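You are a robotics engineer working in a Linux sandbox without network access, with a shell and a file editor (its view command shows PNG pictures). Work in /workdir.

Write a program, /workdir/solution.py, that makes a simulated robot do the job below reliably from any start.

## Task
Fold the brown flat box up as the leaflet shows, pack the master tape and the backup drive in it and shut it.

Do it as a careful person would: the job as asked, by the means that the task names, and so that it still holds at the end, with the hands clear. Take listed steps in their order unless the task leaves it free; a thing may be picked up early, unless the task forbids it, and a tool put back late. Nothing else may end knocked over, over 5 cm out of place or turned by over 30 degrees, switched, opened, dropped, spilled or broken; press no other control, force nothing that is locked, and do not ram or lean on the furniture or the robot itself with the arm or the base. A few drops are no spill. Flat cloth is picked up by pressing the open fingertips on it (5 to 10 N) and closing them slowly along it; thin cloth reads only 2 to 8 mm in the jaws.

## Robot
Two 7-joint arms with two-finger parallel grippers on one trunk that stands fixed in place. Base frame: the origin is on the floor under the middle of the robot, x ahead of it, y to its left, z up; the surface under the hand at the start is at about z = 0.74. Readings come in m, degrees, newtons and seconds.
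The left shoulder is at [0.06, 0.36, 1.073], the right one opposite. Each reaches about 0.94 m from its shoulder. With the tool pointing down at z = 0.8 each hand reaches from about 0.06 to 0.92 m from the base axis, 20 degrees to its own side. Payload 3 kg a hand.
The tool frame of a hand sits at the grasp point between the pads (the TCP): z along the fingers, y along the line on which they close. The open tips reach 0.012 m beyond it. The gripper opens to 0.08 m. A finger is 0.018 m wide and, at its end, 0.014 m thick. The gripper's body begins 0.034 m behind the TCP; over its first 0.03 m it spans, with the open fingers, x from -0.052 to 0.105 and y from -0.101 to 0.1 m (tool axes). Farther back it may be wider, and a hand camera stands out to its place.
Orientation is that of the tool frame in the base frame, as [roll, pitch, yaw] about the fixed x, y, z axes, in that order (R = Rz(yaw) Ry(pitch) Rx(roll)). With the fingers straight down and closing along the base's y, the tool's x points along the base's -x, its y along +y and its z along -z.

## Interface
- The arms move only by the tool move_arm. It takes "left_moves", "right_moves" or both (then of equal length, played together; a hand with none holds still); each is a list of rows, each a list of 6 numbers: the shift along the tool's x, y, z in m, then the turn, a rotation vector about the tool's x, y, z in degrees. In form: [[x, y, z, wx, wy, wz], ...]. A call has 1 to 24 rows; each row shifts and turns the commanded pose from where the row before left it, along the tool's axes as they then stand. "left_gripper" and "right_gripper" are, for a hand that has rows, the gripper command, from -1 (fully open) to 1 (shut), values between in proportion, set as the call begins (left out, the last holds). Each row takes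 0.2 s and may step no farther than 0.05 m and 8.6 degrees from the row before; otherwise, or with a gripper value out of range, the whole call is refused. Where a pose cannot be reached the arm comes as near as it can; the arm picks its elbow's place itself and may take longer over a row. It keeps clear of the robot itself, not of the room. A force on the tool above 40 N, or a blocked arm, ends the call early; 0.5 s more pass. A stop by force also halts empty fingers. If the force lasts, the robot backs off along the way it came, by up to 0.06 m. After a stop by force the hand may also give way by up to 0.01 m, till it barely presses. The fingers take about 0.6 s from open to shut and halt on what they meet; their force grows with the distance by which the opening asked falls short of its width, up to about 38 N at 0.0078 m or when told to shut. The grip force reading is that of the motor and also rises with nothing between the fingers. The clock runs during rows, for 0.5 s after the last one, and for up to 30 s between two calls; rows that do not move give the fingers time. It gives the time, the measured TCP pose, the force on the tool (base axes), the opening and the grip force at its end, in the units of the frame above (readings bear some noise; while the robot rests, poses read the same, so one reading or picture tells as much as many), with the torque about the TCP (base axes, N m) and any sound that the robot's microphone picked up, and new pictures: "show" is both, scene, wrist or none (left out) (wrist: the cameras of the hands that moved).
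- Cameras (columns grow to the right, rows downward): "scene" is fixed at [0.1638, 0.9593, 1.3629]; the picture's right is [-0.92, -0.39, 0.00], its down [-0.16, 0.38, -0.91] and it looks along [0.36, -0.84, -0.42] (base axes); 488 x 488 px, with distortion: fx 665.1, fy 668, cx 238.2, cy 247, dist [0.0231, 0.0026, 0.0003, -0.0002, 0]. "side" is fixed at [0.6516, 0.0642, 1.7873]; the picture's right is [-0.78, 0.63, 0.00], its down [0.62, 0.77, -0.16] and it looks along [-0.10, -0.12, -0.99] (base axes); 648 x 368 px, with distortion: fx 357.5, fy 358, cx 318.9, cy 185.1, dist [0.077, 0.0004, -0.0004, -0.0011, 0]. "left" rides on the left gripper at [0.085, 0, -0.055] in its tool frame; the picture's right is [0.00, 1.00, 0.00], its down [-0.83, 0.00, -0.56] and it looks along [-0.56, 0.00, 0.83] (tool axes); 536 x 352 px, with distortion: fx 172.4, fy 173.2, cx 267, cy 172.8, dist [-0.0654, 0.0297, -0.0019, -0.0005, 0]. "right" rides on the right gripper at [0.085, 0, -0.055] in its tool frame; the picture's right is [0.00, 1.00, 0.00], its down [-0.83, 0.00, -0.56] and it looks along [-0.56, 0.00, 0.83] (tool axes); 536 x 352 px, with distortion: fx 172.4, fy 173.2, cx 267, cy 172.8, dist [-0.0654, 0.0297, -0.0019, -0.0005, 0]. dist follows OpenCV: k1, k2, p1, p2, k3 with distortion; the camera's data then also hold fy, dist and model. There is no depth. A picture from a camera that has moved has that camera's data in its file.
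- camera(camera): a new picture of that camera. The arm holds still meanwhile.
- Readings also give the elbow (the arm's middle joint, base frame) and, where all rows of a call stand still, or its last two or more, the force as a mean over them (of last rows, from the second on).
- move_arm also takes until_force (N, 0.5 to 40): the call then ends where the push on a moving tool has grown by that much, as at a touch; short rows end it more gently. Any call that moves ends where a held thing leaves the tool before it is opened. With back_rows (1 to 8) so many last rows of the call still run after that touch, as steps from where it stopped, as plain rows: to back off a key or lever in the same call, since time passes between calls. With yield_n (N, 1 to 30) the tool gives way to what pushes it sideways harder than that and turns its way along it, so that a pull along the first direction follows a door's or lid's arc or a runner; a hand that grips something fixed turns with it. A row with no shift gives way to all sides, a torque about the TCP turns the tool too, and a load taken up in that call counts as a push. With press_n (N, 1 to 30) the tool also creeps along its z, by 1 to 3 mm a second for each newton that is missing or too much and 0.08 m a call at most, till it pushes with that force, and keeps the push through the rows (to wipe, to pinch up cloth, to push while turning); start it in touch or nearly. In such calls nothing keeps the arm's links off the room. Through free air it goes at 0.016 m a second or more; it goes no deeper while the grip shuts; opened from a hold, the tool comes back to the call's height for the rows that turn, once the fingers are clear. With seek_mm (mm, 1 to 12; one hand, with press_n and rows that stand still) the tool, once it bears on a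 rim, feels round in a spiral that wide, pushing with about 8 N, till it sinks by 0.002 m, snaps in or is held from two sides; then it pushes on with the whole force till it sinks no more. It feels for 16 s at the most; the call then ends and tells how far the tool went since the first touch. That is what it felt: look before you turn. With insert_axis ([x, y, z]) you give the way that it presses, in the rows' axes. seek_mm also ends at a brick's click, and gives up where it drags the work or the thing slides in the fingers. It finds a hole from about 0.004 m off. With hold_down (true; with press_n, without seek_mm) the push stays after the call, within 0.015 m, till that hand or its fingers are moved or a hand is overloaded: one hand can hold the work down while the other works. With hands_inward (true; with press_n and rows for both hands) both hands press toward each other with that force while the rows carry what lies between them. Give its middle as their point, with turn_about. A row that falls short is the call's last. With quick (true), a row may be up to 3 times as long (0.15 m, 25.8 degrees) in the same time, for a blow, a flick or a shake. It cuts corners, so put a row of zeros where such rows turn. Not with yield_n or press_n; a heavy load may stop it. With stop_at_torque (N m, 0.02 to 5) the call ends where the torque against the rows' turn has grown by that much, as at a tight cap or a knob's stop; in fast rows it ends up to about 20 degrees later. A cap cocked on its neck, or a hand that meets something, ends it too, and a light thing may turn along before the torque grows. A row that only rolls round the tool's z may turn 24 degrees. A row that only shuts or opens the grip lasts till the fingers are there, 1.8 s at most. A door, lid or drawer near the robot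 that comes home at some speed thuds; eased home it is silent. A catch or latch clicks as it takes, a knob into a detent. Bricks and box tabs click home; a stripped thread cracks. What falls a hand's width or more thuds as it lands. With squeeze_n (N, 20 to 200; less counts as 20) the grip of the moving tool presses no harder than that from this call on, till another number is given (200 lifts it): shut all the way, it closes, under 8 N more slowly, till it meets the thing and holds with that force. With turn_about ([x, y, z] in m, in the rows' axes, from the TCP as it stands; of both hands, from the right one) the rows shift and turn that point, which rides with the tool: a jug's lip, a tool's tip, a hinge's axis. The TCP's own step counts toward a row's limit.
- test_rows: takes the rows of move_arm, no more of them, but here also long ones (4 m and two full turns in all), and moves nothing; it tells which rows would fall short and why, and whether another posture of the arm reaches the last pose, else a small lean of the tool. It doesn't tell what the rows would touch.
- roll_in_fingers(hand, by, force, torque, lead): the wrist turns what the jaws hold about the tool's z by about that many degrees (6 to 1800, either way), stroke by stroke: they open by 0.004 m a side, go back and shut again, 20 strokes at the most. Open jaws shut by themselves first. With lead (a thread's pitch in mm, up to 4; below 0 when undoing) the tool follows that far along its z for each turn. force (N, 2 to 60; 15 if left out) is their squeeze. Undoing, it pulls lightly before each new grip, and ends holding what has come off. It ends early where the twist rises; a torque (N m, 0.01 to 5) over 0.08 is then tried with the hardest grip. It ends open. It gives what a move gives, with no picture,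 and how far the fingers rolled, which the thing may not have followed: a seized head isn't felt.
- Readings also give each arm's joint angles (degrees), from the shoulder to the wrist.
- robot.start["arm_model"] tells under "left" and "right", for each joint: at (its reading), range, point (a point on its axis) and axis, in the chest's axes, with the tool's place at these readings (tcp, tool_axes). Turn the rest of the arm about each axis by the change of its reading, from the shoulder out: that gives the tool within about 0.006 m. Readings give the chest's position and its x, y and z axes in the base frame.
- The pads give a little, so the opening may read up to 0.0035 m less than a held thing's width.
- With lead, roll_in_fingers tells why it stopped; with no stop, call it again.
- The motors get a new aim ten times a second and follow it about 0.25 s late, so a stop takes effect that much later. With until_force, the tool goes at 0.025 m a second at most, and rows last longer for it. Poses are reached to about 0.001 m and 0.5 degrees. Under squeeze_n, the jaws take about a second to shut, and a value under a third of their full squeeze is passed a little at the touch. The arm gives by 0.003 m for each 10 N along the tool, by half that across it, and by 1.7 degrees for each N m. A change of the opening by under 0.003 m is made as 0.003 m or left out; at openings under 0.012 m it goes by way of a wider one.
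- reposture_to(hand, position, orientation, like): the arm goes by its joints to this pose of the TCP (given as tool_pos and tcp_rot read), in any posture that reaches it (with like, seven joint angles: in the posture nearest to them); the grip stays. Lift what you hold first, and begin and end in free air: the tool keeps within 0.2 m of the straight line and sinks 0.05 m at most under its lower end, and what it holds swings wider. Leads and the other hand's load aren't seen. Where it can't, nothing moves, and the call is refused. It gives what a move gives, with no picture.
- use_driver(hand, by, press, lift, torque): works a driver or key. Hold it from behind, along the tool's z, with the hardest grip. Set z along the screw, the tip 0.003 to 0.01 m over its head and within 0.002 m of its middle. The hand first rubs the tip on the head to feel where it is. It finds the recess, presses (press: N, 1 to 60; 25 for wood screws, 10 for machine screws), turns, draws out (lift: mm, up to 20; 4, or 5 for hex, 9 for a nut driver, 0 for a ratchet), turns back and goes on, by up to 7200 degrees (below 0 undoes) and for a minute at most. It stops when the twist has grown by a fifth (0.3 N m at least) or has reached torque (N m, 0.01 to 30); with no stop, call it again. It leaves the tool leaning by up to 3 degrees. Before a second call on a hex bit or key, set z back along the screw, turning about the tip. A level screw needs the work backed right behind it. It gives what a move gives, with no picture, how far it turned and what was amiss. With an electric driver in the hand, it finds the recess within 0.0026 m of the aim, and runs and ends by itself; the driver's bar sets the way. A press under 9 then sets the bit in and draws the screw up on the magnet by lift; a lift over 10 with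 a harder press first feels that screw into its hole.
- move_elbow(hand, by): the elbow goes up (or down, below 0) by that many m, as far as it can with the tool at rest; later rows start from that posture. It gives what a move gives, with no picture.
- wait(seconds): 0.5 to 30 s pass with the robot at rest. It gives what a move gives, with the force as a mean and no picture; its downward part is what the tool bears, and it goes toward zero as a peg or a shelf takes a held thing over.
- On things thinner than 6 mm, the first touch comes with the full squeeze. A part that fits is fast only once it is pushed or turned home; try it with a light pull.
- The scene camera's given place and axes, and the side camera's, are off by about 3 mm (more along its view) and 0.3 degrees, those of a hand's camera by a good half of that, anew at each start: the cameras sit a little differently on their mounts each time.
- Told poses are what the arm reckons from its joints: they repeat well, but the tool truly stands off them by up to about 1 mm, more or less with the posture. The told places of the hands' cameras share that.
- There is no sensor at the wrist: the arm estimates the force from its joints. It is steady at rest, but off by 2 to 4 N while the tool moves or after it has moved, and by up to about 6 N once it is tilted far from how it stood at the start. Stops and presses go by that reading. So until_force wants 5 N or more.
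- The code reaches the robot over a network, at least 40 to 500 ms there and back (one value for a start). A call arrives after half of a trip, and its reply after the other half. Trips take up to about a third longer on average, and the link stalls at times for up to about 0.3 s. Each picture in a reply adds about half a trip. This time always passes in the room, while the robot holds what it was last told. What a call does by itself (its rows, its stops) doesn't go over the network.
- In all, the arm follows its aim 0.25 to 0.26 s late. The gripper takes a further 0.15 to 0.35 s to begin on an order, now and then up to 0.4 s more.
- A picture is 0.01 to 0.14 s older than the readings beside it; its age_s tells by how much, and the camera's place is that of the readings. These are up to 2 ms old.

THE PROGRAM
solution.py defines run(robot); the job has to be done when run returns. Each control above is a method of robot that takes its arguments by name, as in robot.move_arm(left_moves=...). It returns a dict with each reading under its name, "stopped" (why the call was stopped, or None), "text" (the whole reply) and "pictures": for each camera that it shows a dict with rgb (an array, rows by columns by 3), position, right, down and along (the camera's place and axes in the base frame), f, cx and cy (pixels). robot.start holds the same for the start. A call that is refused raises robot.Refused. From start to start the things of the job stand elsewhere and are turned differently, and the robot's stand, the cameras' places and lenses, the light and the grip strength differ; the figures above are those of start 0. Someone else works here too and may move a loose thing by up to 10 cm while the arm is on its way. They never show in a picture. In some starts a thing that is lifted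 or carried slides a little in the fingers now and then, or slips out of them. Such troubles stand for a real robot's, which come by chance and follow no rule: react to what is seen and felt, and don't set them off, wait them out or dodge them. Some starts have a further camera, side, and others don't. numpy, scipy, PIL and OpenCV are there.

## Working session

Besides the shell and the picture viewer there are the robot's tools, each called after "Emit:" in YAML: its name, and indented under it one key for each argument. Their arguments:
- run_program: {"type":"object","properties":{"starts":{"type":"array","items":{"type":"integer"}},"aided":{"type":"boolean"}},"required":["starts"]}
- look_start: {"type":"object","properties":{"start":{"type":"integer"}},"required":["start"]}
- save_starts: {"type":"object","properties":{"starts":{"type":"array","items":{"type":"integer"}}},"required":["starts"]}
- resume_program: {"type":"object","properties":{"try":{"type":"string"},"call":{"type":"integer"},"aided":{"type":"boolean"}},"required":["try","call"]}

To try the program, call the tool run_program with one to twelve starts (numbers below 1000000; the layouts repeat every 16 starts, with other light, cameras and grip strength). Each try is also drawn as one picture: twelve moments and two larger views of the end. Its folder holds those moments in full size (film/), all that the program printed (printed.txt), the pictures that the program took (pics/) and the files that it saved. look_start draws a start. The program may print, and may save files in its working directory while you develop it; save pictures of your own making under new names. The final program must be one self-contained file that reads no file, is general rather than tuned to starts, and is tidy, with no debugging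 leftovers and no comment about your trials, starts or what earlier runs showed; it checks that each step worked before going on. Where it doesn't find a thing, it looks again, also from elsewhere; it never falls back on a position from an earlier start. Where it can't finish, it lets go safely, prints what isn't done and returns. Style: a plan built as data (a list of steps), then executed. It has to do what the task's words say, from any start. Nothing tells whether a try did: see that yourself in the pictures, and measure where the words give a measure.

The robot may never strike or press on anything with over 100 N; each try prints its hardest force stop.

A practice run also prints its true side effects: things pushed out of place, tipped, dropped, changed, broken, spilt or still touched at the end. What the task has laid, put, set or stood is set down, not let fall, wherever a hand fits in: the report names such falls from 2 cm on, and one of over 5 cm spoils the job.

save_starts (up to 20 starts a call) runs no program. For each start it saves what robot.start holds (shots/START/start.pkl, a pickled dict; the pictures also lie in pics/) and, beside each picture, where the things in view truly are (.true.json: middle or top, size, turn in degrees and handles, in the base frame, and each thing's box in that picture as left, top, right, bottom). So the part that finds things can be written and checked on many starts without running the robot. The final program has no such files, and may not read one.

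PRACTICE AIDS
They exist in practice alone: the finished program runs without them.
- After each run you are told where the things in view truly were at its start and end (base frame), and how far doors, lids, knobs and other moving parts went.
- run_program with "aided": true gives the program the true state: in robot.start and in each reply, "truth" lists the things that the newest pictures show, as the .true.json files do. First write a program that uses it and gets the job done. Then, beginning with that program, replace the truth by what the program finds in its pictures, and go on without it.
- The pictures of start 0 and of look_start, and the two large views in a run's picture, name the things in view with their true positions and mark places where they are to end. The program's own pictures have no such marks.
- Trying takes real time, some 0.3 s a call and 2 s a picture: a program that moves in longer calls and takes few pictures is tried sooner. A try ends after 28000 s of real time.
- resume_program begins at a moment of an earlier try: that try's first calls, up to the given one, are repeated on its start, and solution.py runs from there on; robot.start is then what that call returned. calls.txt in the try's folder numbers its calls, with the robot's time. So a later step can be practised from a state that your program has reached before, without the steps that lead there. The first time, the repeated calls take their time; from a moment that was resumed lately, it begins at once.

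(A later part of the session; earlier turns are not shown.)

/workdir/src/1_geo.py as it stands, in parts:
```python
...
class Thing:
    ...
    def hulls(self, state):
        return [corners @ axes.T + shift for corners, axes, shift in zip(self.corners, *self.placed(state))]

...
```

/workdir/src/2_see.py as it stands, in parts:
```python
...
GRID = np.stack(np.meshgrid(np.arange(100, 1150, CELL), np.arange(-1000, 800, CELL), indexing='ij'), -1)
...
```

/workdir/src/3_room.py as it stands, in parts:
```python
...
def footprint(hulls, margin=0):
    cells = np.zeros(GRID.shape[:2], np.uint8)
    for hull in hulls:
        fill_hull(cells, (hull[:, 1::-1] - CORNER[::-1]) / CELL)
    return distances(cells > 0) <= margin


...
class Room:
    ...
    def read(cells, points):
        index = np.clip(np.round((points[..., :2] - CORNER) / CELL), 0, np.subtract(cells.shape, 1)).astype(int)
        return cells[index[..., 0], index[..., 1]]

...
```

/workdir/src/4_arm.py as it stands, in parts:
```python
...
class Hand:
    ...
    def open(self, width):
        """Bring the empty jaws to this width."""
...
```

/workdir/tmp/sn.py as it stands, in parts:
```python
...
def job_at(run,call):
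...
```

```bash
cd /workdir; ./S; S=132 W=150 ./L 440 | head -70
```

```text
== runs/114_start129
  10 ## move the master tape out of the way | 19 ## the master tape is not in the jaws [35s]
  402 ## fold up the left wing | NOT OK 432 see box 1 [438 -23 -65] q0.92 err [0.9 -0.5 0.4] LW 150/95 
  558 ## shut the lid | 603 ## the box is done [1168s]
== runs/114_start131
  524 ## shut the lid | 568 ## the box is done [1174s]
== runs/114_start132
  489 ## pack the backup drive | 502 ## the backup drive is not in the jaws [955s]
  504 TXT left hand out of reach, approached as far as the arm can: row 5 (row 5: joint 4 at its end (1 is at the shoulder); sh
  505 TXT left hand out of reach, approached as far as the arm can: row 1 (row 1: joint 4 at its end (1 is at the shoulder); sh
  506 TXT left hand out of reach, approached as far as the arm can: row 1 (row 1: the arm would meet the robot's body; short by
  507 TXT left hand out of reach, approached as far as the arm can: row 1 (row 1: joint 4 at its end (1 is at the shoulder); sh
  508 TXT left hand out of reach, approached as far as the arm can: row 1 (row 1: joint 4 at its end (1 is at the shoulder); sh
  507 ## pack the backup drive | 508 ## the left hand fell short [962s]
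  510 TXT left hand out of reach, approached as far as the arm can: row 1 (row 1: joint 4 at its end (1 is at the shoulder); sh
  511 TXT left hand out of reach, approached as far as the arm can: row 1 (row 1: joint 4 at its end (1 is at the shoulder); sh
  512 TXT left hand out of reach, approached as far as the arm can: row 1 (row 1: the arm would meet the robot's body; short by
  513 TXT left hand out of reach, approached as far as the arm can: row 1 (row 1: joint 4 at its end (1 is at the shoulder); sh
  514 TXT left hand out of reach, approached as far as the arm can: row 1 (row 1: joint 4 at its end (1 is at the shoulder); sh
  513 ## pack the backup drive | 514 ## the left hand fell short [967s]
  516 TXT left hand out of reach, approached as far as the arm can: row 1 (row 1: joint 4 at its end (1 is at the shoulder); sh
  517 TXT left hand out of reach, approached as far as the arm can: row 1 (row 1: joint 4 at its end (1 is at the shoulder); sh
  518 TXT left hand out of reach, approached as far as the arm can: row 1 (row 1: the arm would meet the robot's body; short by
  519 TXT left hand out of reach, approached as far as the arm can: row 1 (row 1: joint 4 at its end (1 is at the shoulder); sh
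  520 TXT left hand out of reach, approached as far as the arm can: row 1 (row 1: joint 4 at its end (1 is at the shoulder); sh
  519 ## pack the backup drive | 520 ## the left hand fell short [972s]
  522 TXT left hand out of reach, approached as far as the arm can: row 1 (row 1: joint 4 at its end (1 is at the shoulder); sh
  523 TXT left hand out of reach, approached as far as the arm can: row 1 (row 1: joint 4 at its end (1 is at the shoulder); sh
  524 TXT left hand out of reach, approached as far as the arm can: row 1 (row 1: the arm would meet the robot's body; short by
  525 TXT left hand out of reach, approached as far as the arm can: row 1 (row 1: joint 4 at its end (1 is at the shoulder); sh
  526 TXT left hand out of reach, approached as far as the arm can: row 1 (row 1: joint 4 at its end (1 is at the shoulder); sh
  525 ## pack the backup drive | 526 ## the left hand fell short [978s]
  528 TXT left hand out of reach, approached as far as the arm can: row 1 (row 1: joint 4 at its end (1 is at the shoulder); sh
  529 TXT left hand out of reach, approached as far as the arm can: row 1 (row 1: joint 4 at its end (1 is at the shoulder); sh
  530 TXT left hand out of reach, approached as far as the arm can: row 1 (row 1: the arm would meet the robot's body; short by
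  531 TXT left hand out of reach, approached as far as the arm can: row 1 (row 1: joint 4 at its end (1 is at the shoulder); sh
  532 TXT left hand out of reach, approached as far as the arm can: row 1 (row 1: joint 4 at its end (1 is at the shoulder); sh
  531 ## pack the backup drive | 532 ## the left hand fell short [983s]
  534 TXT left hand out of reach, approached as far as the arm can: row 1 (row 1: joint 4 at its end (1 is at the shoulder); sh
  535 TXT left hand out of reach, approached as far as the arm can: row 1 (row 1: joint 4 at its end (1 is at the shoulder); sh
  536 TXT left hand out of reach, approached as far as the arm can: row 1 (row 1: the arm would meet the robot's body; short by
  537 TXT left hand out of reach, approached as far as the arm can: row 1 (row 1: joint 4 at its end (1 is at the shoulder); sh
  538 TXT left hand out of reach, approached as far as the arm can: row 1 (row 1: joint 4 at its end (1 is at the shoulder); sh
  537 ## pack the backup drive | 538 ## the left hand fell short [989s]
  540 TXT left hand out of reach, approached as far as the arm can: row 1 (row 1: joint 4 at its end (1 is at the shoulder); sh
  541 TXT left hand out of reach, approached as far as the arm can: row 1 (row 1: joint 4 at its end (1 is at the shoulder); sh
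  542 TXT left hand out of reach, approached as far as the arm can: row 1 (row 1: the arm would meet the robot's body; short by
  543 TXT left hand out of reach, approached as far as the arm can: row 1 (row 1: joint 4 at its end (1 is at the shoulder); sh
  544 TXT left hand out of reach, approached as far as the arm can: row 1 (row 1: joint 4 at its end (1 is at the shoulder); sh
  543 ## pack the backup drive | 544 ## the left hand fell short [994s]
  546 TXT left hand out of reach, approached as far as the arm can: row 1 (row 1: joint 4 at its end (1 is at the shoulder); sh
  547 TXT left hand out of reach, approached as far as the arm can: row 1 (row 1: joint 4 at its end (1 is at the shoulder); sh
  548 TXT left hand out of reach, approached as far as the arm can: row 1 (row 1: the arm would meet the robot's body; short by
  549 TXT left hand out of reach, approached as far as the arm can: row 1 (row 1: joint 4 at its end (1 is at the shoulder); sh
  551 TXT left hand out of reach, approached as far as the arm can: row 1 (row 1: joint 4 at its end (1 is at the shoulder); sh
  552 TXT left hand out of reach, approached as far as the arm can: row 1 (row 1: joint 4 at its end (1 is at the shoulder); sh
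  553 TXT left hand out of reach, approached as far as the arm can: row 1 (row 1: the arm would meet the robot's body; short by
  543 ## pack the backup drive | 553 ## not done: pack the backup drive [1001s]
== runs/114_start136
  294 ## lock the inner wall in its slots | 312 STOP in row 4 (right hand): the held thing left the tool; the commanded pose is now the measured one
  294 ## lock the inner wall in its slots | 313 STOP in row 5 (right hand): the held thing left the tool; the commanded pose is now the measured one
  523 ## shut the lid | 553 ## the box is done [1157s]
== runs/114_start137
  60 REFUSED reposture_to was refused: it found no way there; nothing moved
  45 ## feel the table with the right hand | 77 STOP in row 9 (right hand) 40 N 
  106 REFUSED reposture_to was refused: it found no way there; nothing moved
  91 ## feel the table with the right hand | 121 STOP in row 5 (right hand) 40 N 
  135 ## feel the table with the right hand | 152 STOP in row 8 (right hand) 40 N 
  307 ## turn in the left front ear | NOT OK 327 see box 1 [522 -43 -85] q0.92 err [-0.5 -0.2 -0.2] LFE 52/52 
  632 ## shut the lid | 675 ## the box is done [1591s]
== runs/114_start140
  10 ## move the master tape out of the way | 19 ## the master tape is not in the jaws [42s]
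  519 ## shut the lid | 563 ## the box is done [1270s]
== runs/114_start141
  490 ## shut the lid | 533 ## the box is done [1112s]
== runs/114_start142
  10 ## move the master tape out of the way | 17 ## a finger came down on something beside the master tape [36s]
  112 ## fold up the left side | 130 STOP in row 3 (right hand) 40 N 
  562 ## shut the lid | 592 ## the box is done [1237s]
== runs/114_start143
  99 ## fold up the right side | 118 STOP in row 3 (left hand) 40 N 
  362 ## fold up the flap | 395 STOP in row 2 (right hand) 40 N 
  544 ## shut the lid | 574 ## the box is done [1333s]
== runs/114_start147
  27 ## move the backup drive out of the way | 37 STOP in row 11 (left hand): the held thing left the tool; the commanded pose is now the measured one
  27 ## move the backup drive out of the way | 38 ## the backup drive slipped out [73s]
  543 ## shut the lid | 588 ## the box is done [1137s]
== runs/114_start148
  538 ## shut the lid | 583 ## the box is done [1135s]
== runs/114_start153
  60 REFUSED reposture_to was refused: it found no way there; nothing moved
  45 ## feel the table with the right hand | 76 STOP in row 10 (right hand) 40 N 
  89 ## feel the table with the right hand | 117 STOP in row 5 (right hand) 40 N 
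  130 ## feel the table with the right hand | 156 STOP in row 6 (right hand) 40 N 
  381 ## raise the front wall | 395 STOP in row 6 (right hand) 40 N 
  605 ## pack the master tape | 615 ## a finger came down on something beside the master tape [1161s]
  673 ## shut the lid | 716 ## the box is done [1359s]
== runs/114_start132
443 see box 1 [432 -11 -65] q0.84 err [-2.8 0.1 -0.6] 
465 see box 1 [435 -11 -65] q0.89 err [0.1 -2.2 0.1] BW 28/32 LID 20/14 LW 99/90 
465 ## pack the master tape [892s]
467 see box 1 [435 -11 -65] q0.89 err [0.2 -1.8 0.1] LW 99/90 
472 see master 1 [339 529 -1] q0.84 err [0.9 -1 -0.8] 
489 see master 1 [423 29 25] q0.65 err [5.1 1.1 0.3] 
489 ## pack the backup drive [934s]
493 see box 1 [435 -11 -65] q0.87 err [0.2 -2.3 0 ] LW 99/90 
497 see backup 1 [337 274 -120] q0.85 err [-0.7 -3.3 0.1] 
502 ## the backup drive is not in the jaws [955s]
504 TXT left hand out of reach, approached as far as the arm can: row 5 (row 5: joint 4 at its end (1 is at the shoulder); short by 0.008 m and 0.0 de
505 TXT left hand out of reach, approached as far as the arm can: row 1 (row 1: joint 4 at its end (1 is at the shoulder); short by 0.033 m and 0.0 de
506 TXT left hand out of reach, approached as far as the arm can: row 1 (row 1: the arm would meet the robot's body; short by 0.013 m and 0.0 degrees)
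507 TXT left hand out of reach, approached as far as the arm can: row 1 (row 1: joint 4 at its end (1 is at the shoulder); short by 0.033 m and 0.0 de
507 ## pack the backup drive [961s]
508 TXT left hand out of reach, approached as far as the arm can: row 1 (row 1: joint 4 at its end (1 is at the shoulder); short by 0.033 m and 0.0 de
508 ## the left hand fell short [962s]
510 TXT left hand out of reach, approached as far as the arm can: row 1 (row 1: joint 4 at its end (1 is at the shoulder); short by 0.01 m and 0.0 deg
511 TXT left hand out of reach, approached as far as the arm can: row 1 (row 1: joint 4 at its end (1 is at the shoulder); short by 0.033 m and 0.0 de
512 TXT left hand out of reach, approached as far as the arm can: row 1 (row 1: the arm would meet the robot's body; short by 0.02 m and 0.0 degrees)
513 TXT left hand out of reach, approached as far as the arm can: row 1 (row 1: joint 4 at its end (1 is at the shoulder); short by 0.033 m and 0.0 de
513 ## pack the backup drive [966s]
514 TXT left hand out of reach, approached as far as the arm can: row 1 (row 1: joint 4 at its end (1 is at the shoulder); short by 0.033 m and 0.0 de
514 ## the left hand fell short [967s]
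516 TXT left hand out of reach, approached as far as the arm can: row 1 (row 1: joint 4 at its end (1 is at the shoulder); short by 0.01 m and 0.0 deg
517 TXT left hand out of reach, approached as far as the arm can: row 1 (row 1: joint 4 at its end (1 is at the shoulder); short by 0.033 m and 0.0 de
518 TXT left hand out of reach, approached as far as the arm can: row 1 (row 1: the arm would meet the robot's body; short by 0.02 m and 0.0 degrees)
519 TXT left hand out of reach, approached as far as the arm can: row 1 (row 1: joint 4 at its end (1 is at the shoulder); short by 0.033 m and 0.0 de
519 ## pack the backup drive [971s]
520 TXT left hand out of reach, approached as far as the arm can: row 1 (row 1: joint 4 at its end (1 is at the shoulder); short by 0.033 m and 0.0 de
520 ## the left hand fell short [972s]
522 TXT left hand out of reach, approached as far as the arm can: row 1 (row 1: joint 4 at its end (1 is at the shoulder); short by 0.01 m and 0.0 deg
523 TXT left hand out of reach, approached as far as the arm can: row 1 (row 1: joint 4 at its end (1 is at the shoulder); short by 0.033 m and 0.0 de
524 TXT left hand out of reach, approached as far as the arm can: row 1 (row 1: the arm would meet the robot's body; short by 0.02 m and 0.0 degrees)
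525 TXT left hand out of reach, approached as far as the arm can: row 1 (row 1: joint 4 at its end (1 is at the shoulder); short by 0.033 m and 0.0 de
525 ## pack the backup drive [977s]
526 TXT left hand out of reach, approached as far as the arm can: row 1 (row 1: joint 4 at its end (1 is at the shoulder); short by 0.033 m and 0.0 de
526 ## the left hand fell short [978s]
528 TXT left hand out of reach, approached as far as the arm can: row 1 (row 1: joint 4 at its end (1 is at the shoulder); short by 0.01 m and 0.0 deg
529 TXT left hand out of reach, approached as far as the arm can: row 1 (row 1: joint 4 at its end (1 is at the shoulder); short by 0.033 m and 0.0 de
530 TXT left hand out of reach, approached as far as the arm can: row 1 (row 1: the arm would meet the robot's body; short by 0.02 m and 0.0 degrees)
531 TXT left hand out of reach, approached as far as the arm can: row 1 (row 1: joint 4 at its end (1 is at the shoulder); short by 0.033 m and 0.0 de
531 ## pack the backup drive [982s]
532 TXT left hand out of reach, approached as far as the arm can: row 1 (row 1: joint 4 at its end (1 is at the shoulder); short by 0.033 m and 0.0 de
532 ## the left hand fell short [983s]
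534 TXT left hand out of reach, approached as far as the arm can: row 1 (row 1: joint 4 at its end (1 is at the shoulder); short by 0.01 m and 0.0 deg
535 TXT left hand out of reach, approached as far as the arm can: row 1 (row 1: joint 4 at its end (1 is at the shoulder); short by 0.033 m and 0.0 de
536 TXT left hand out of reach, approached as far as the arm can: row 1 (row 1: the arm would meet the robot's body; short by 0.02 m and 0.0 degrees)
537 TXT left hand out of reach, approached as far as the arm can: row 1 (row 1: joint 4 at its end (1 is at the shoulder); short by 0.033 m and 0.0 de
537 ## pack the backup drive [988s]
538 TXT left hand out of reach, approached as far as the arm can: row 1 (row 1: joint 4 at its end (1 is at the shoulder); short by 0.033 m and 0.0 de
538 ## the left hand fell short [989s]
540 TXT left hand out of reach, approached as far as the arm can: row 1 (row 1: joint 4 at its end (1 is at the shoulder); short by 0.01 m and 0.0 deg
541 TXT left hand out of reach, approached as far as the arm can: row 1 (row 1: joint 4 at its end (1 is at the shoulder); short by 0.033 m and 0.0 de
542 TXT left hand out of reach, approached as far as the arm can: row 1 (row 1: the arm would meet the robot's body; short by 0.02 m and 0.0 degrees)
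543 TXT left hand out of reach, approached as far as the arm can: row 1 (row 1: joint 4 at its end (1 is at the shoulder); short by 0.033 m and 0.0 de
543 ## pack the backup drive [993s]
544 TXT left hand out of reach, approached as far as the arm can: row 1 (row 1: joint 4 at its end (1 is at the shoulder); short by 0.033 m and 0.0 de
544 ## the left hand fell short [994s]
546 TXT left hand out of reach, approached as far as the arm can: row 1 (row 1: joint 4 at its end (1 is at the shoulder); short by 0.01 m and 0.0 deg
547 TXT left hand out of reach, approached as far as the arm can: row 1 (row 1: joint 4 at its end (1 is at the shoulder); short by 0.033 m and 0.0 de
548 TXT left hand out of reach, approached as far as the arm can: row 1 (row 1: the arm would meet the robot's body; short by 0.02 m and 0.0 degrees)
549 TXT left hand out of reach, approached as far as the arm can: row 1 (row 1: joint 4 at its end (1 is at the shoulder); short by 0.033 m and 0.0 de
551 TXT left hand out of reach, approached as far as the arm can: row 1 (row 1: joint 4 at its end (1 is at the shoulder); short by 0.01 m and 0.0 deg
552 TXT left hand out of reach, approached as far as the arm can: row 1 (row 1: joint 4 at its end (1 is at the shoulder); short by 0.033 m and 0.0 de
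553 TXT left hand out of reach, approached as far as the arm can: row 1 (row 1: the arm would meet the robot's body; short by 0.02 m and 0.0 degrees)
553 ## not done: pack the backup drive [1001s]
553 real 1048s
```

```bash
cd /workdir; sed -i 's#/TXT|REFUSED|ELBOW|Trace|Error/{print "  " $0}#/TXT|REFUSED|ELBOW|Trace|Error/{if(n++<3) print "  " $0}#; s#/^==/{print; next}#/^==/{print; n=0; m=0; next}#; s#/\#\# (the|a finger|not)/ \&\& !/hand stopped/{print#/\#\# (the|a finger|not)/ \&\& !/hand stopped|box is done/{if(m++<5) print#' S; cat S; cd tmp; cat jt.py; python3 jt.py 114_start132 493 510 | cut -c1-170; grep -E "^(504|505|506)\b" ../runs/114_start132/calls.txt | cut -c1-400; grep -E "^(504|505|506) " ../runs/114_start132/log.txt
```

```text
#!/bin/bash
# S: troubles in the newest run
W=${W:-125} ./L | awk '/^==/{print; n=0; m=0; next} /## [a-z].*\[/ && !/## (the|a finger|not)/{t=$0; sub(/ \[.*/,"",t)} /see /{s=$0} /STOP/{x=$0; sub(/: the force on the tool passed its limit at/,"",x); sub(/\(the readings.*/,"",x); print "  " t " | " x; q=1; next} /NOT OK/{if(!q) print "  " t " | NOT OK " s; q=0; next} /## (the|a finger|not)/ && !/hand stopped|box is done/{if(m++<5) print "  " t " | " $0; q=1} /TXT|REFUSED|ELBOW|Trace|Error/{if(n++<3) print "  " $0}'
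import pickle,sys,numpy as np
np.set_printoptions(precision=1,suppress=True,linewidth=200)
f=open('/workdir/runs/%s/joints.pkl'%sys.argv[1],'rb'); a,b=int(sys.argv[2]),int(sys.argv[3])
while 1:
    try: n,h,c,rows,j,p,r,F=pickle.load(f)
    except EOFError: break
    if a<=n<=b: print(n,h[0],c[:4],len(rows) if rows else '',np.round(j).astype(int),(np.array(p)*1000-(0,0,740)).round(1),np.round(r).astype(int),np.array(F))
494 l move 2 [ -4 -26  32 141  15  62 -47] [425.7 151.1 330.7] [180   0 115] [-1.1 -0.1 -0.2]
495 l repo 7 [  -3  -33   18  147    7   88 -112] [336.3 279.  330.6] [-158    5   61] [-1.  -1.   0.8]
496 l repo 7 [  -4   -9   21  160    4   50 -106] [337.3 278.4 130.4] [-158    5   61] [-2.4 -0.2 -0.4]
498 l move 2 [  -4   -9   21  160    4   50 -106] [337.  278.5 130.6] [-158    5   61] [-1.9  0.2 -0.4]
499 l move 4 [ 11   9   0 172 -21   0 -88] [337.8 274.3  40.7] [-180    0   60] [-1.5  0.9  0.2]
500 l move 6 [ 19  16  -7 170 -21  -6 -88] [337.2 274.8  16.7] [-180    0   60] [-0.8 -1.1  1.6]
501 l move 3 [ 21  16  -9 170 -20  -7 -88] [337.  274.8  16.8] [180   0  60] [-2.  -0.4  0.6]
502 l move 1 [ 21  16  -9 170 -20  -7 -88] [337.  274.8  16.8] [180   0  60] [-2.  -0.5  0.6]
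503 l move 2 [ 20  15  -8 171 -20  -6 -88] [336.9 275.   20.7] [180   0  60] [-1.6 -0.9 -0.3]
504 l move 5 [-20   2  34 174 -12   5 -95] [337.6 274.7  62.9] [-180    0   60] [-1.6 -1.   0.5]
505 l move 2 [-29   2  42 174 -14   5 -93] [337.5 274.8  64.3] [180   0  60] [-0.1 -0.5  0.7]
506 l move 6 [-43   2  52 174 -20   5 -90] [338.2 281.9  64.1] [180   0  60] [-1.7  0.1  0.7]
507 l move 2 [-42   2  52 174 -20   5 -90] [338.1 281.8  64.1] [180   0  60] [-1.8 -0.2  0.8]
508 l move 2 [-42   2  52 174 -20   5 -90] [338.1 281.8  64.1] [180   0  60] [-1.8 -0.3  0.6]
509 l move 2 [-42   2  52 174 -20   5 -90] [338.2 281.8  64.1] [180   0  60] [-1.7 -0.2  0.7]
510 l move 5 [-42   2  52 174 -20   5 -90] [338.1 281.8  64.1] [180   0  60] [-1.7 -0.2  0.7]
504 958.4 s move_arm
505 959.2 s move_arm
506 960.1 s move_arm
504   TXT left hand out of reach, approached as far as the arm can: row 5 (row 5: joint 4 at its end (1 is at the shoulder); short by 0.008 m and 0.0 degrees)
505   TXT left hand out of reach, approached as far as the arm can: row 1 (row 1: joint 4 at its end (1 is at the shoulder); short by 0.033 m and 0.0 degrees)
506   TXT left hand out of reach, approached as far as the arm can: row 1 (row 1: the arm would meet the robot's body; short by 0.013 m and 0.0 degrees)
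```

```bash
cd /workdir/tmp; cat t3.py; cat sn.py; ls ../runs/114_start132/snap* | head -8; S=132 W=150 ../L 0 2>/dev/null | head -3; cd ..; S=132 W=150 ./L 0 | head -24
```

```text
exec(open('sn.py').read())
ims=[]
for run,c in (('110_start113',60),('110_start116',60)):
    job=job_at(run,c); r=job.room
    im=np.full((*GRID.shape[:2],3),255,np.uint8); im[job.lane]=(200,255,200); im[r.fixed_low]=(0,160,255); im[r.fixed_tall]=(60,60,60)
    for t in job.goods.values(): im[footprint(t.hulls(t.state))]=(255,0,0)
    ims.append(cv2.resize(im[:200,100:440][::-1,::-1],None,fx=2,fy=2,interpolation=cv2.INTER_NEAREST))
cv2.imwrite('a.png',np.hstack(ims))
import sys,glob,pickle,numpy as np
src=''.join(open(f).read() for f in sorted(glob.glob('/workdir/src/[1-9]_*.py'))); exec(src)
np.set_printoptions(precision=0,suppress=True,linewidth=200)
def job_at(run,call):
    S=pickle.load(open(max(f for f in glob.glob('/workdir/runs/%s/snap_*.pkl'%run) if int(f[-8:-4])<=call),'rb'))
    un = lambda b: np.unpackbits(b)[:GRID[..., 0].size].reshape(GRID.shape[:2]) > 0
    st=pickle.load(open(glob.glob('/workdir/shots/*/start.pkl')[0],'rb')); st['arm_model']=S['AM']
    R=type('R',(),dict(start=st)); job=Job(R); job.box.state=S['box']
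    job.goods={k:t for k,t in job.goods.items() if k in S['goods']}
    for k,s in S['goods'].items(): job.goods[k].state=s
    if S['lane'] is not None: job.lane=un(S['lane'])
    job.room = Room.__new__(Room); job.room.__dict__.update(S['room']); job.room.fixed_low = un(S['room']['fixed_low']); job.room.fixed_tall = un(S['room']['fixed_tall']); job.room.mind()
    for k,h in job.hands.items(): h.aim=Pose(*S['aim'][k])
    return job
../runs/114_start132/snap_0000.pkl
../runs/114_start132/snap_0010.pkl
../runs/114_start132/snap_0027.pkl
../runs/114_start132/snap_0044.pkl
../runs/114_start132/snap_0053.pkl
../runs/114_start132/snap_0063.pkl
../runs/114_start132/snap_0078.pkl
../runs/114_start132/snap_0105.pkl
== runs/_start132
== runs/114_start132
0 ## look over the table [0s]
10 see box 4 [397 -130 -87] q0.71 err [-1.8 -1.4 0.3] 5.1s
10 see master 4 [345 123 -45] q0.83 err [-0.3 -0.6 1.8] 4.8s
10 see backup 4 [634 173 -157] q0.85 err [-0.2 0.4 0.7] 4.5s
10 room edge 260 wall -764
10 ## choose where to fold [12s]
10 ## move the master tape out of the way [12s]
14 see master 1 [345 123 -46] q0.83 err [-0 -0.9 0.6] 
27 see master 1 [337 529 -1] q0.84 err [-1.3 -1.5 -0.5] 
27 ## move the backup drive out of the way [52s]
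31 see backup 1 [637 175 -159] q0.90 err [3 2 -0.5] 
44 see backup 1 [337 278 -120] q0.87 err [-1.4 0.7 0.1] 
44 ## feel the table with the right hand [83s]
49 see box 1 [398 -131 -87] q0.79 err [-1.1 -1.8 0.2] 
53 ## feel the table with the left hand [100s]
58 see box 1 [397 -130 -87] q0.82 err [-1.5 -1 0 ] 
63 ## calibrate the cameras [122s]
65 see box 1 [397 -131 -87] q0.79 err [-2 -1.7 0 ] 
68 see box 1 [403 -127 -87] q0.76 err [3.9 1.8 0.1] 
74 see box 1 [397 -131 -87] q0.78 err [-2 -2.2 0.2] 
77 see box 1 [402 -128 -87] q0.74 err [3.2 0.9 0.2] 
78 mount [1.1 2.8 -0.7 -1.7 0.6 0.1 0.3 0.9 740.7] [1 2.3 0.5 -0.5 0.5 0 0 0 740.5]
78 ## fold up the left side [148s]
```

```bash
cd /workdir/tmp; cat > t3.py <<'EOF'
exec(open('sn.py').read())
ims=[]
for s in sys.argv[1:]:
    job=job_at(s,60); r=job.room
    im=np.full((*GRID.shape[:2],3),255,np.uint8); im[job.lane]=(200,255,200); im[r.fixed_low]=(0,160,255); im[r.fixed_tall]=(60,60,60)
    im[footprint(job.box.hulls(job.box.state))]=(100,150,200)
    for t in job.goods.values(): im[footprint(t.hulls(t.state))]=(255,0,0)
    for sh in r.shoulders.values():
        for rad in (280,380): im[abs(np.linalg.norm(GRID-sh[:2],axis=2)-rad)<2.5]=(0,0,255)
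    im[(GRID[...,0]%100==0)&(GRID[...,1]%100==0)]=(255,0,255)
    ims.append(im[:240,40:450][::-1,::-1])
while len(ims)%3: ims.append(ims[0]*0)
cv2.imwrite('a.png',np.vstack([np.hstack(ims[i:i+3]) for i in range(0,len(ims),3)]))
EOF
python3 t3.py 114_start{129,131,132,136,137,140,141,142,143}
```

```text
(no output)
```

View /workdir/tmp/a.png

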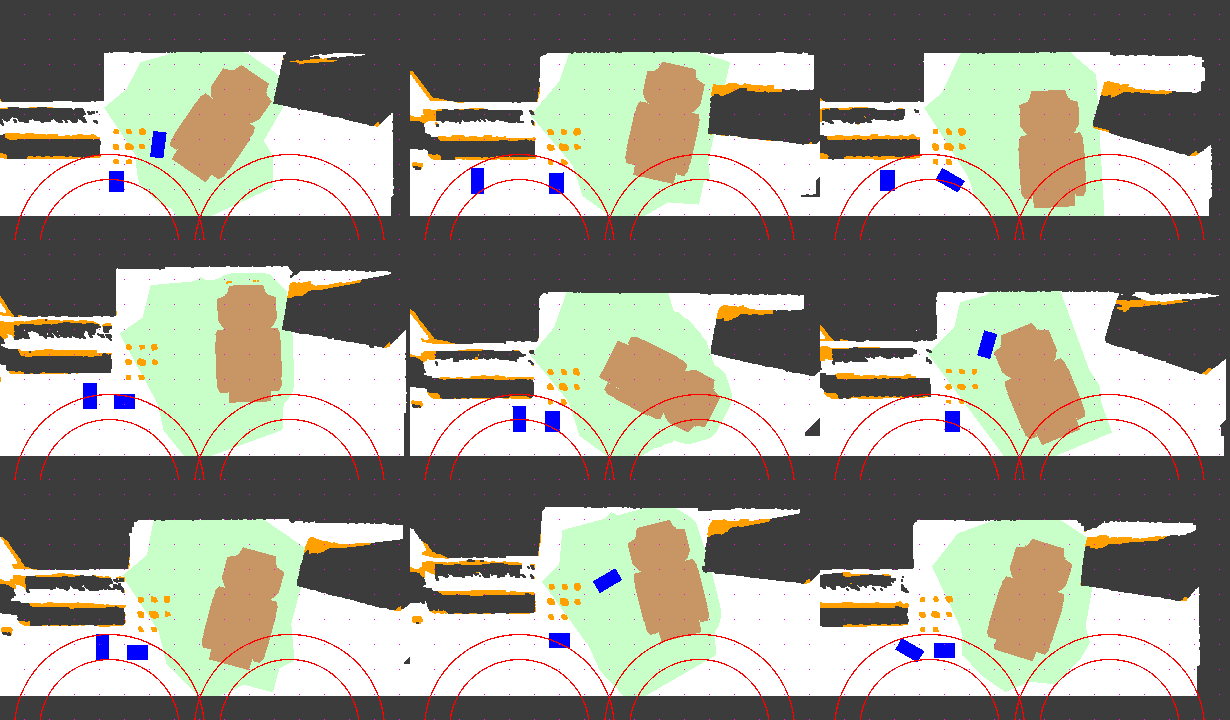

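```bash
cd /workdir; S=137 W=150 ./L 44 | grep -v "ELBOW" | head -48 | cut -c1-140; cd tmp; python3 jt.py 114_start137 60 79 | cut -c1-150
```

```text
== runs/114_start137
45 see backup 1 [340 361 0] q0.97 err [-1 -0.2 -0.7] 
45 ## feel the table with the right hand [107s]
45 place [505.9 -147.6 152.9] [69 68 99 -318] -> 0:520,-56,-85 12:448,-104,-60 18:520,-80,-40 min 1.0
49 see box 1 [509 -148 153] q0.88 err [1.1 0.7 -0.2] 
58 see box 1 [534 -80 154] q0.87 err [2.5 -1.1 -0.2] 
58 place [534.5 -80.1 153.8] [5 74 99 -315] -> 0:520,-56,-85 12:448,-104,-60 18:520,-80,-40 min 1.0
60 REFUSED reposture_to was refused: it found no way there; nothing moved
65 see box 1 [534 -77 154] q0.77 err [2.5 2.5 -0.3] 
77 STOP in row 9 (right hand): the force on the tool passed its limit at 40 N (the readings are from after the stop); the commanded pose is 
77 ## the left hand stopped in row 9 (right hand): the force on the tool passed its limit at 4 [174s]
91 see box 2 [487 -72 -164] q0.81 err [-4.2 1.4 0.2] 
91 -> NOT OK
91 ## feel the table with the right hand [201s]
91 place [486.8 -71.6 196.2] [-4 44 99 -145] -> 0:520,-56,-85 12:448,-104,-60 18:520,-80,-40 min 1.0
95 see box 1 [489 -72 -164] q0.93 err [-2.3 0.6 0.4] 
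105 see box 1 [445 -73 -163] q0.89 err [-2.3 1.4 -0.2] 
105 place [444.7 -72.6 196.8] [-4 56 99 -143] -> 0:520,-56,-85 12:448,-104,-60 18:520,-80,-40 min 1.0
106 REFUSED reposture_to was refused: it found no way there; nothing moved
110 see box 1 [448 -71 -164] q0.81 err [0.8 3.1 -0.5] 
121 STOP in row 5 (right hand): the force on the tool passed its limit at 40 N (the readings are from after the stop); the commanded pose is
121 ## the left hand stopped in row 5 (right hand): the force on the tool passed its limit at 4 [266s]
135 see box 2 [423 -81 -144] q0.76 err [-4.3 1.3 0 ] 
135 -> NOT OK
135 ## feel the table with the right hand [295s]
135 place [422.7 -80.7 216 ] [21 43 99 -66] -> 0:520,-56,-85 12:448,-104,-60 18:520,-80,-40 min 1.0
140 see box 1 [426 -80 -144] q0.77 err [-0.7 2.4 -0.1] 
152 STOP in row 8 (right hand): the force on the tool passed its limit at 40 N (the readings are from after the stop); the commanded pose is
152 ## the left hand stopped in row 8 (right hand): the force on the tool passed its limit at 4 [335s]
166 see box 2 [397 -107 -112] q0.78 err [-4.7 1.9 0.3] 
166 -> NOT OK
166 ## feel the table with the right hand [363s]
170 see box 1 [401 -107 -112] q0.76 err [-1.2 2.1 0.4] 
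175 ## feel the table with the left hand [388s]
179 see box 1 [401 -108 -112] q0.72 err [-0.9 0.7 0.2] 
186 ## calibrate the cameras [416s]
188 see box 1 [400 -108 -112] q0.72 err [-3.2 1.1 -0.1] 
191 see box 1 [406 -111 -112] q0.71 err [3.1 -1.6 0.2] 
196 see box 1 [400 -106 -112] q0.75 err [-3.4 2.5 0.2] 
199 see box 1 [404 -111 -112] q0.74 err [1.3 -2.3 0.4] 
200 mount [-0.1 0.7 4.1 -0.6 0.1 0.1 0.9 -0.4 740.5] [-1 1.2 2.7 -0.6 -0.4 0 0 0 740.4]
200 ## fold up the left side [448s]
204 see box 1 [401 -109 -112] q0.84 err [-2.1 -0.4 0.2] 
224 see box 1 [401 -111 -112] q0.81 err [-1.1 -0.6 0.3] LS 89/90 
224 ## fold up the right side [505s]
224 place [400.9 -110.6 248.3] [11 7 63 -72] -> 0:520,-44,-85 8:448,-104,-60 14:520,-80,-40 min 1.0
226 see box 1 [401 -109 -111] q0.66 err [-0.8 0.6 0.7] 
237 see box 1 [521 -45 -85] q0.87 err [0.4 -0.5 -0.3] 
61 r move 10 [ -6 -18  48 170  32  26 -78] [ 325.8 -189.1  130.3] [-180    0  -90] [ 1.9 -2.6  3.5]
62 l repo 7 [   2   31   54   90  -26   73 -146] [ 527.3 -112.5  330.1] [180   0 -27] [ 0.3  0.1 -0.5]
63 l repo 7 [  9  52  50  55 -37  87 -42] [682.2 -64.2 329.6] [-180    0   90] [-0.4  0.   0.5]
64 l repo 7 [  9  69  51  57 -49  73 -39] [704.2 -79.  130.1] [180   0  90] [0.7 0.3 1.1]
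66 l move 5 [  5  71  47  71 -54  60 -31] [658.1 -73.9  23.3] [-180    0   90] [-0.9  0.3  0. ]
67 l move 6 [  6  72  47  70 -54  59 -31] [657.8 -74.7  15.1] [-180    0   90] [-0.2  0.9  1.1]
68 l move 2 [  6  72  47  70 -54  59 -31] [658.5 -74.5  15.2] [180   0  90] [-1.3  1.9  5.9]
69 l move 1 [  6  72  47  70 -54  59 -31] [658.5 -74.5  15.2] [180   0  90] [-1.4  2.7  9.3]
70 l move 1 [  6  72  47  70 -54  59 -31] [658.5 -74.5  15.1] [180   0  90] [-2.2  3.4 11.3]
71 l move 4 [ 13  80  46  50 -50  65 -40] [704.5 -78.7  13.8] [-180    0   90] [0.2 0.1 1.1]
72 r move 2 [ -6 -18  48 170  32  26 -79] [ 325.8 -189.4  130. ] [-180    0  -90] [ 1.1 -1.5  2.7]
73 r move 5 [ -2  19  16 158 -57   6 -21] [ 365.1 -208.8   23. ] [-180    0  -90] [-1.  -0.2  1. ]
74 r move 6 [  0  20  13 157 -60   5 -18] [ 365.6 -208.9   15.2] [-180    0  -90] [-0.4 -0.8  2.6]
75 r move 2 [  0  21  12 157 -61   5 -17] [ 365.6 -208.9   15. ] [-180    0  -90] [-1.7 -2.4 13.5]
76 r move 4 [ 11  20   6 159 -71   2  -2] [ 325.4 -189.    12.7] [-180    0  -90] [-0.9 -0.8  1.3]
77 l move 15 [-11  59  45  99 -56  47 -28] [618.1  39.1  13.7] [180   0  90] [-1.3 -1.2  0.9]
77 r move 15 [-16  22  14 155 -55   6 -38] [ 408.7 -295.3   13. ] [180   0 -90] [-0.5  0.3  1.6]
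78 l move 2 [-11  59  46  99 -56  47 -28] [618.8  37.1  17.1] [180   0  90] [-0.4  0.3  0.8]
79 l move 5 [-14  53  49 102 -52  50 -30] [618.5  37.5  66.7] [180   0  90] [-0.2  0.4  0.1]
```

```bash
cd /workdir/src; cat z.py; cat tr.py; cd ../tmp; python3 jt.py 114_start153 70 76 | cut -c1-150;  python3 jt.py 114_start153 115 117 | cut -c1-150; python3 jt.py 114_start153 154 156 | cut -c1-150; python3 jt.py 114_start137 119 121 | cut -c1-150; python3 jt.py 114_start137 150 152 | cut -c1-150; ls ../runs/114_start137/film | head -20
```

```text
def crun(self, needs):
    for tag,force,step,lean,w,fac in (('light',6,8,0,80,-90),('slow',11,3,0,80,-90),('shut',11,8,0,0,-90),('perp',11,8,0,80,0),('lean',11,8,20,0,0),('fast',8,30,0,80,-90)):
      for sg in (1,-1):
        grip=stance((0,40,3),fac,(-lean*sg,0),(TOE if sg<0 else HEEL) if lean else TIP)
        frame, hand = self.approach({RIGHT: raised(grip, HOVER)}); p0=self.box.place
        land(hand, frame(grip), w, force); goal=hand.pose.p+vec(-20,100,0)*sg; n=0
        for i in range(5):
            try: hand.go(Pose(vec(*goal[:2],hand.aim.p[2]),hand.aim.axes), step=step); break
            except Trouble: n+=1; hand.bear(force)
        f=vec(*hand.reading('force'))
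        self.box.state.update(zip('xy', frame.origin + hand.pose.p - frame(grip).p))
        self.rise(hand); hand.open(80); self.look(hand); log('RES',tag,sg,'stops',n,(self.box.place-p0).round(),f.round())
    raise Halt
Job.make_room=crun
_send=Hand.send
def send(self,rows,jaws=None,**o):
    try: return _send(self,rows,jaws,**o)
    finally:
        if getattr(D,'tr',0) and self.pose.p[2]<40:
            p=D.job.box.frame.local(self.pose); log('   ',self.name[0],p.p+p.axes@TIP,tool_angles(p.axes,0)[1:],'F',D.job.box.frame.axes.T@self.reading('force'),'w%.1f g%.0f'%(self.opening,self.reading('grip_force')), 'P' if 'press_n' in o else '')
Hand.send=send
def traced(cls):
    f=cls.run
    def g(self,job):
        D.tr=1
        try: f(self,job)
        finally: D.tr=0
    cls.run=g

70 l move 4 [ 14  81  46  47 -51  67 -40] [705.7 -84.7  13.6] [180   0  90] [-0.5 -0.4  0.2]
71 r move 2 [ -6 -18  47 170  32  26 -79] [ 327.6 -192.6  130. ] [180   0 -90] [-0.3  0.6 -1.9]
72 r move 5 [ -3  19  16 158 -56   6 -23] [ 366.8 -211.7   22.5] [180   0 -90] [-1.3  0.8  0.1]
73 r move 6 [ -1  20  13 158 -59   5 -20] [ 366.6 -212.7   15.4] [180   0 -90] [-0.9  0.  -0.7]
74 r move 2 [  0  20  12 158 -60   5 -19] [ 366.7 -212.6   15.2] [-180    0  -90] [-2.4 -2.8 13.7]
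75 r move 4 [ 10  20   6 160 -69   2  -5] [ 327.2 -192.8   13. ] [-180    0  -90] [ 0.4 -0.9  0.5]
76 l move 15 [-14  57  46 105 -58  45 -25] [594.   47.5  13.3] [180   0  90] [ 0.8 -1.6  0.1]
76 r move 15 [-22  24  18 152 -50   9 -46] [ 438.1 -312.8   12.4] [180   0 -90] [-5.1 -0.8 11.2]
115 r move 1 [-43  30  38 149 -70  19 -29] [ 434.9 -297.9   15.1] [-180    0  -90] [-3.1 -0.8 13.1]
116 r move 4 [-44  26  34 155 -78  14 -25] [ 395.  -315.1   13.4] [-180    0  -90] [-1.4  2.2 -1.5]
117 l move 12 [-24  53  54 124 -71  43 -10] [490.8  62.7  14. ] [180   0  90] [1.6 0.  1.1]
117 r move 12 [-46  30  37 148 -67  19 -37] [ 450.2 -328.8   12.8] [180   0 -90] [-3.1  3.6 -2.9]
154 r move 2 [-45  37  44 140 -67  27 -33] [ 494.  -284.1   15. ] [-180    0  -90] [-3.3 -1.3 11.9]
155 r move 4 [-48  34  42 145 -70  23 -33] [ 461.8 -314.    12.6] [-180    0  -90] [ 0.1 -2.1  0.7]
156 l move 11 [-27  50  56 135 -77  41  -1] [418.8  70.9  13.6] [180   0  90] [ 1.4 -1.   2.7]
156 r move 11 [-45  42  44 132 -63  31 -40] [ 539.9 -304.5   12.4] [180   0 -90] [ 0.4  1.5 -0.7]
119 r move 2 [-50  32  45 152 -79  22 -20] [ 408.8 -281.8   15.1] [-180    0  -90] [-1.6 -2.2 11.7]
120 r move 4 [-51  28  42 157 -88  18 -14] [ 366.1 -295.    12.9] [180   0 -90] [-0.2 -1.   2.7]
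121 l move 13 [-26  56  55 122 -72  46 -12] [508.1  69.1  13.1] [180   0  90] [-0.4 -0.8  1.8]
121 r move 13 [-53  32  44 150 -77  22 -28] [ 423.4 -316.1   12.4] [180   0 -90] [-2.2  1.5  7.6]
150 r move 2 [-44  33  41 146 -68  23 -31] [ 457.1 -290.4   15. ] [180   0 -90] [-2.  -2.7 10.4]
151 r move 4 [-46  29  38 151 -74  18 -29] [ 422.1 -316.5   13.2] [-180    0  -90] [0.6 1.  1.6]
152 l move 10 [-26  50  57 138 -80  40   6] [382.4  61.   12.6] [180   0  90] [0.9 0.  0.5]
152 r move 10 [-44  40  42 134 -62  29 -40] [ 533.7 -304.5   12.1] [180   0 -90] [ 1.2 -2.5  5.1]
00_0s.png
01_60s.png
02_100s.png
03_166s.png
04_264s.png
05_372s.png
06_586s.png
07_762s.png
08_945s.png
09_1164s.png
10_1361s.png
11_1591s.png
```

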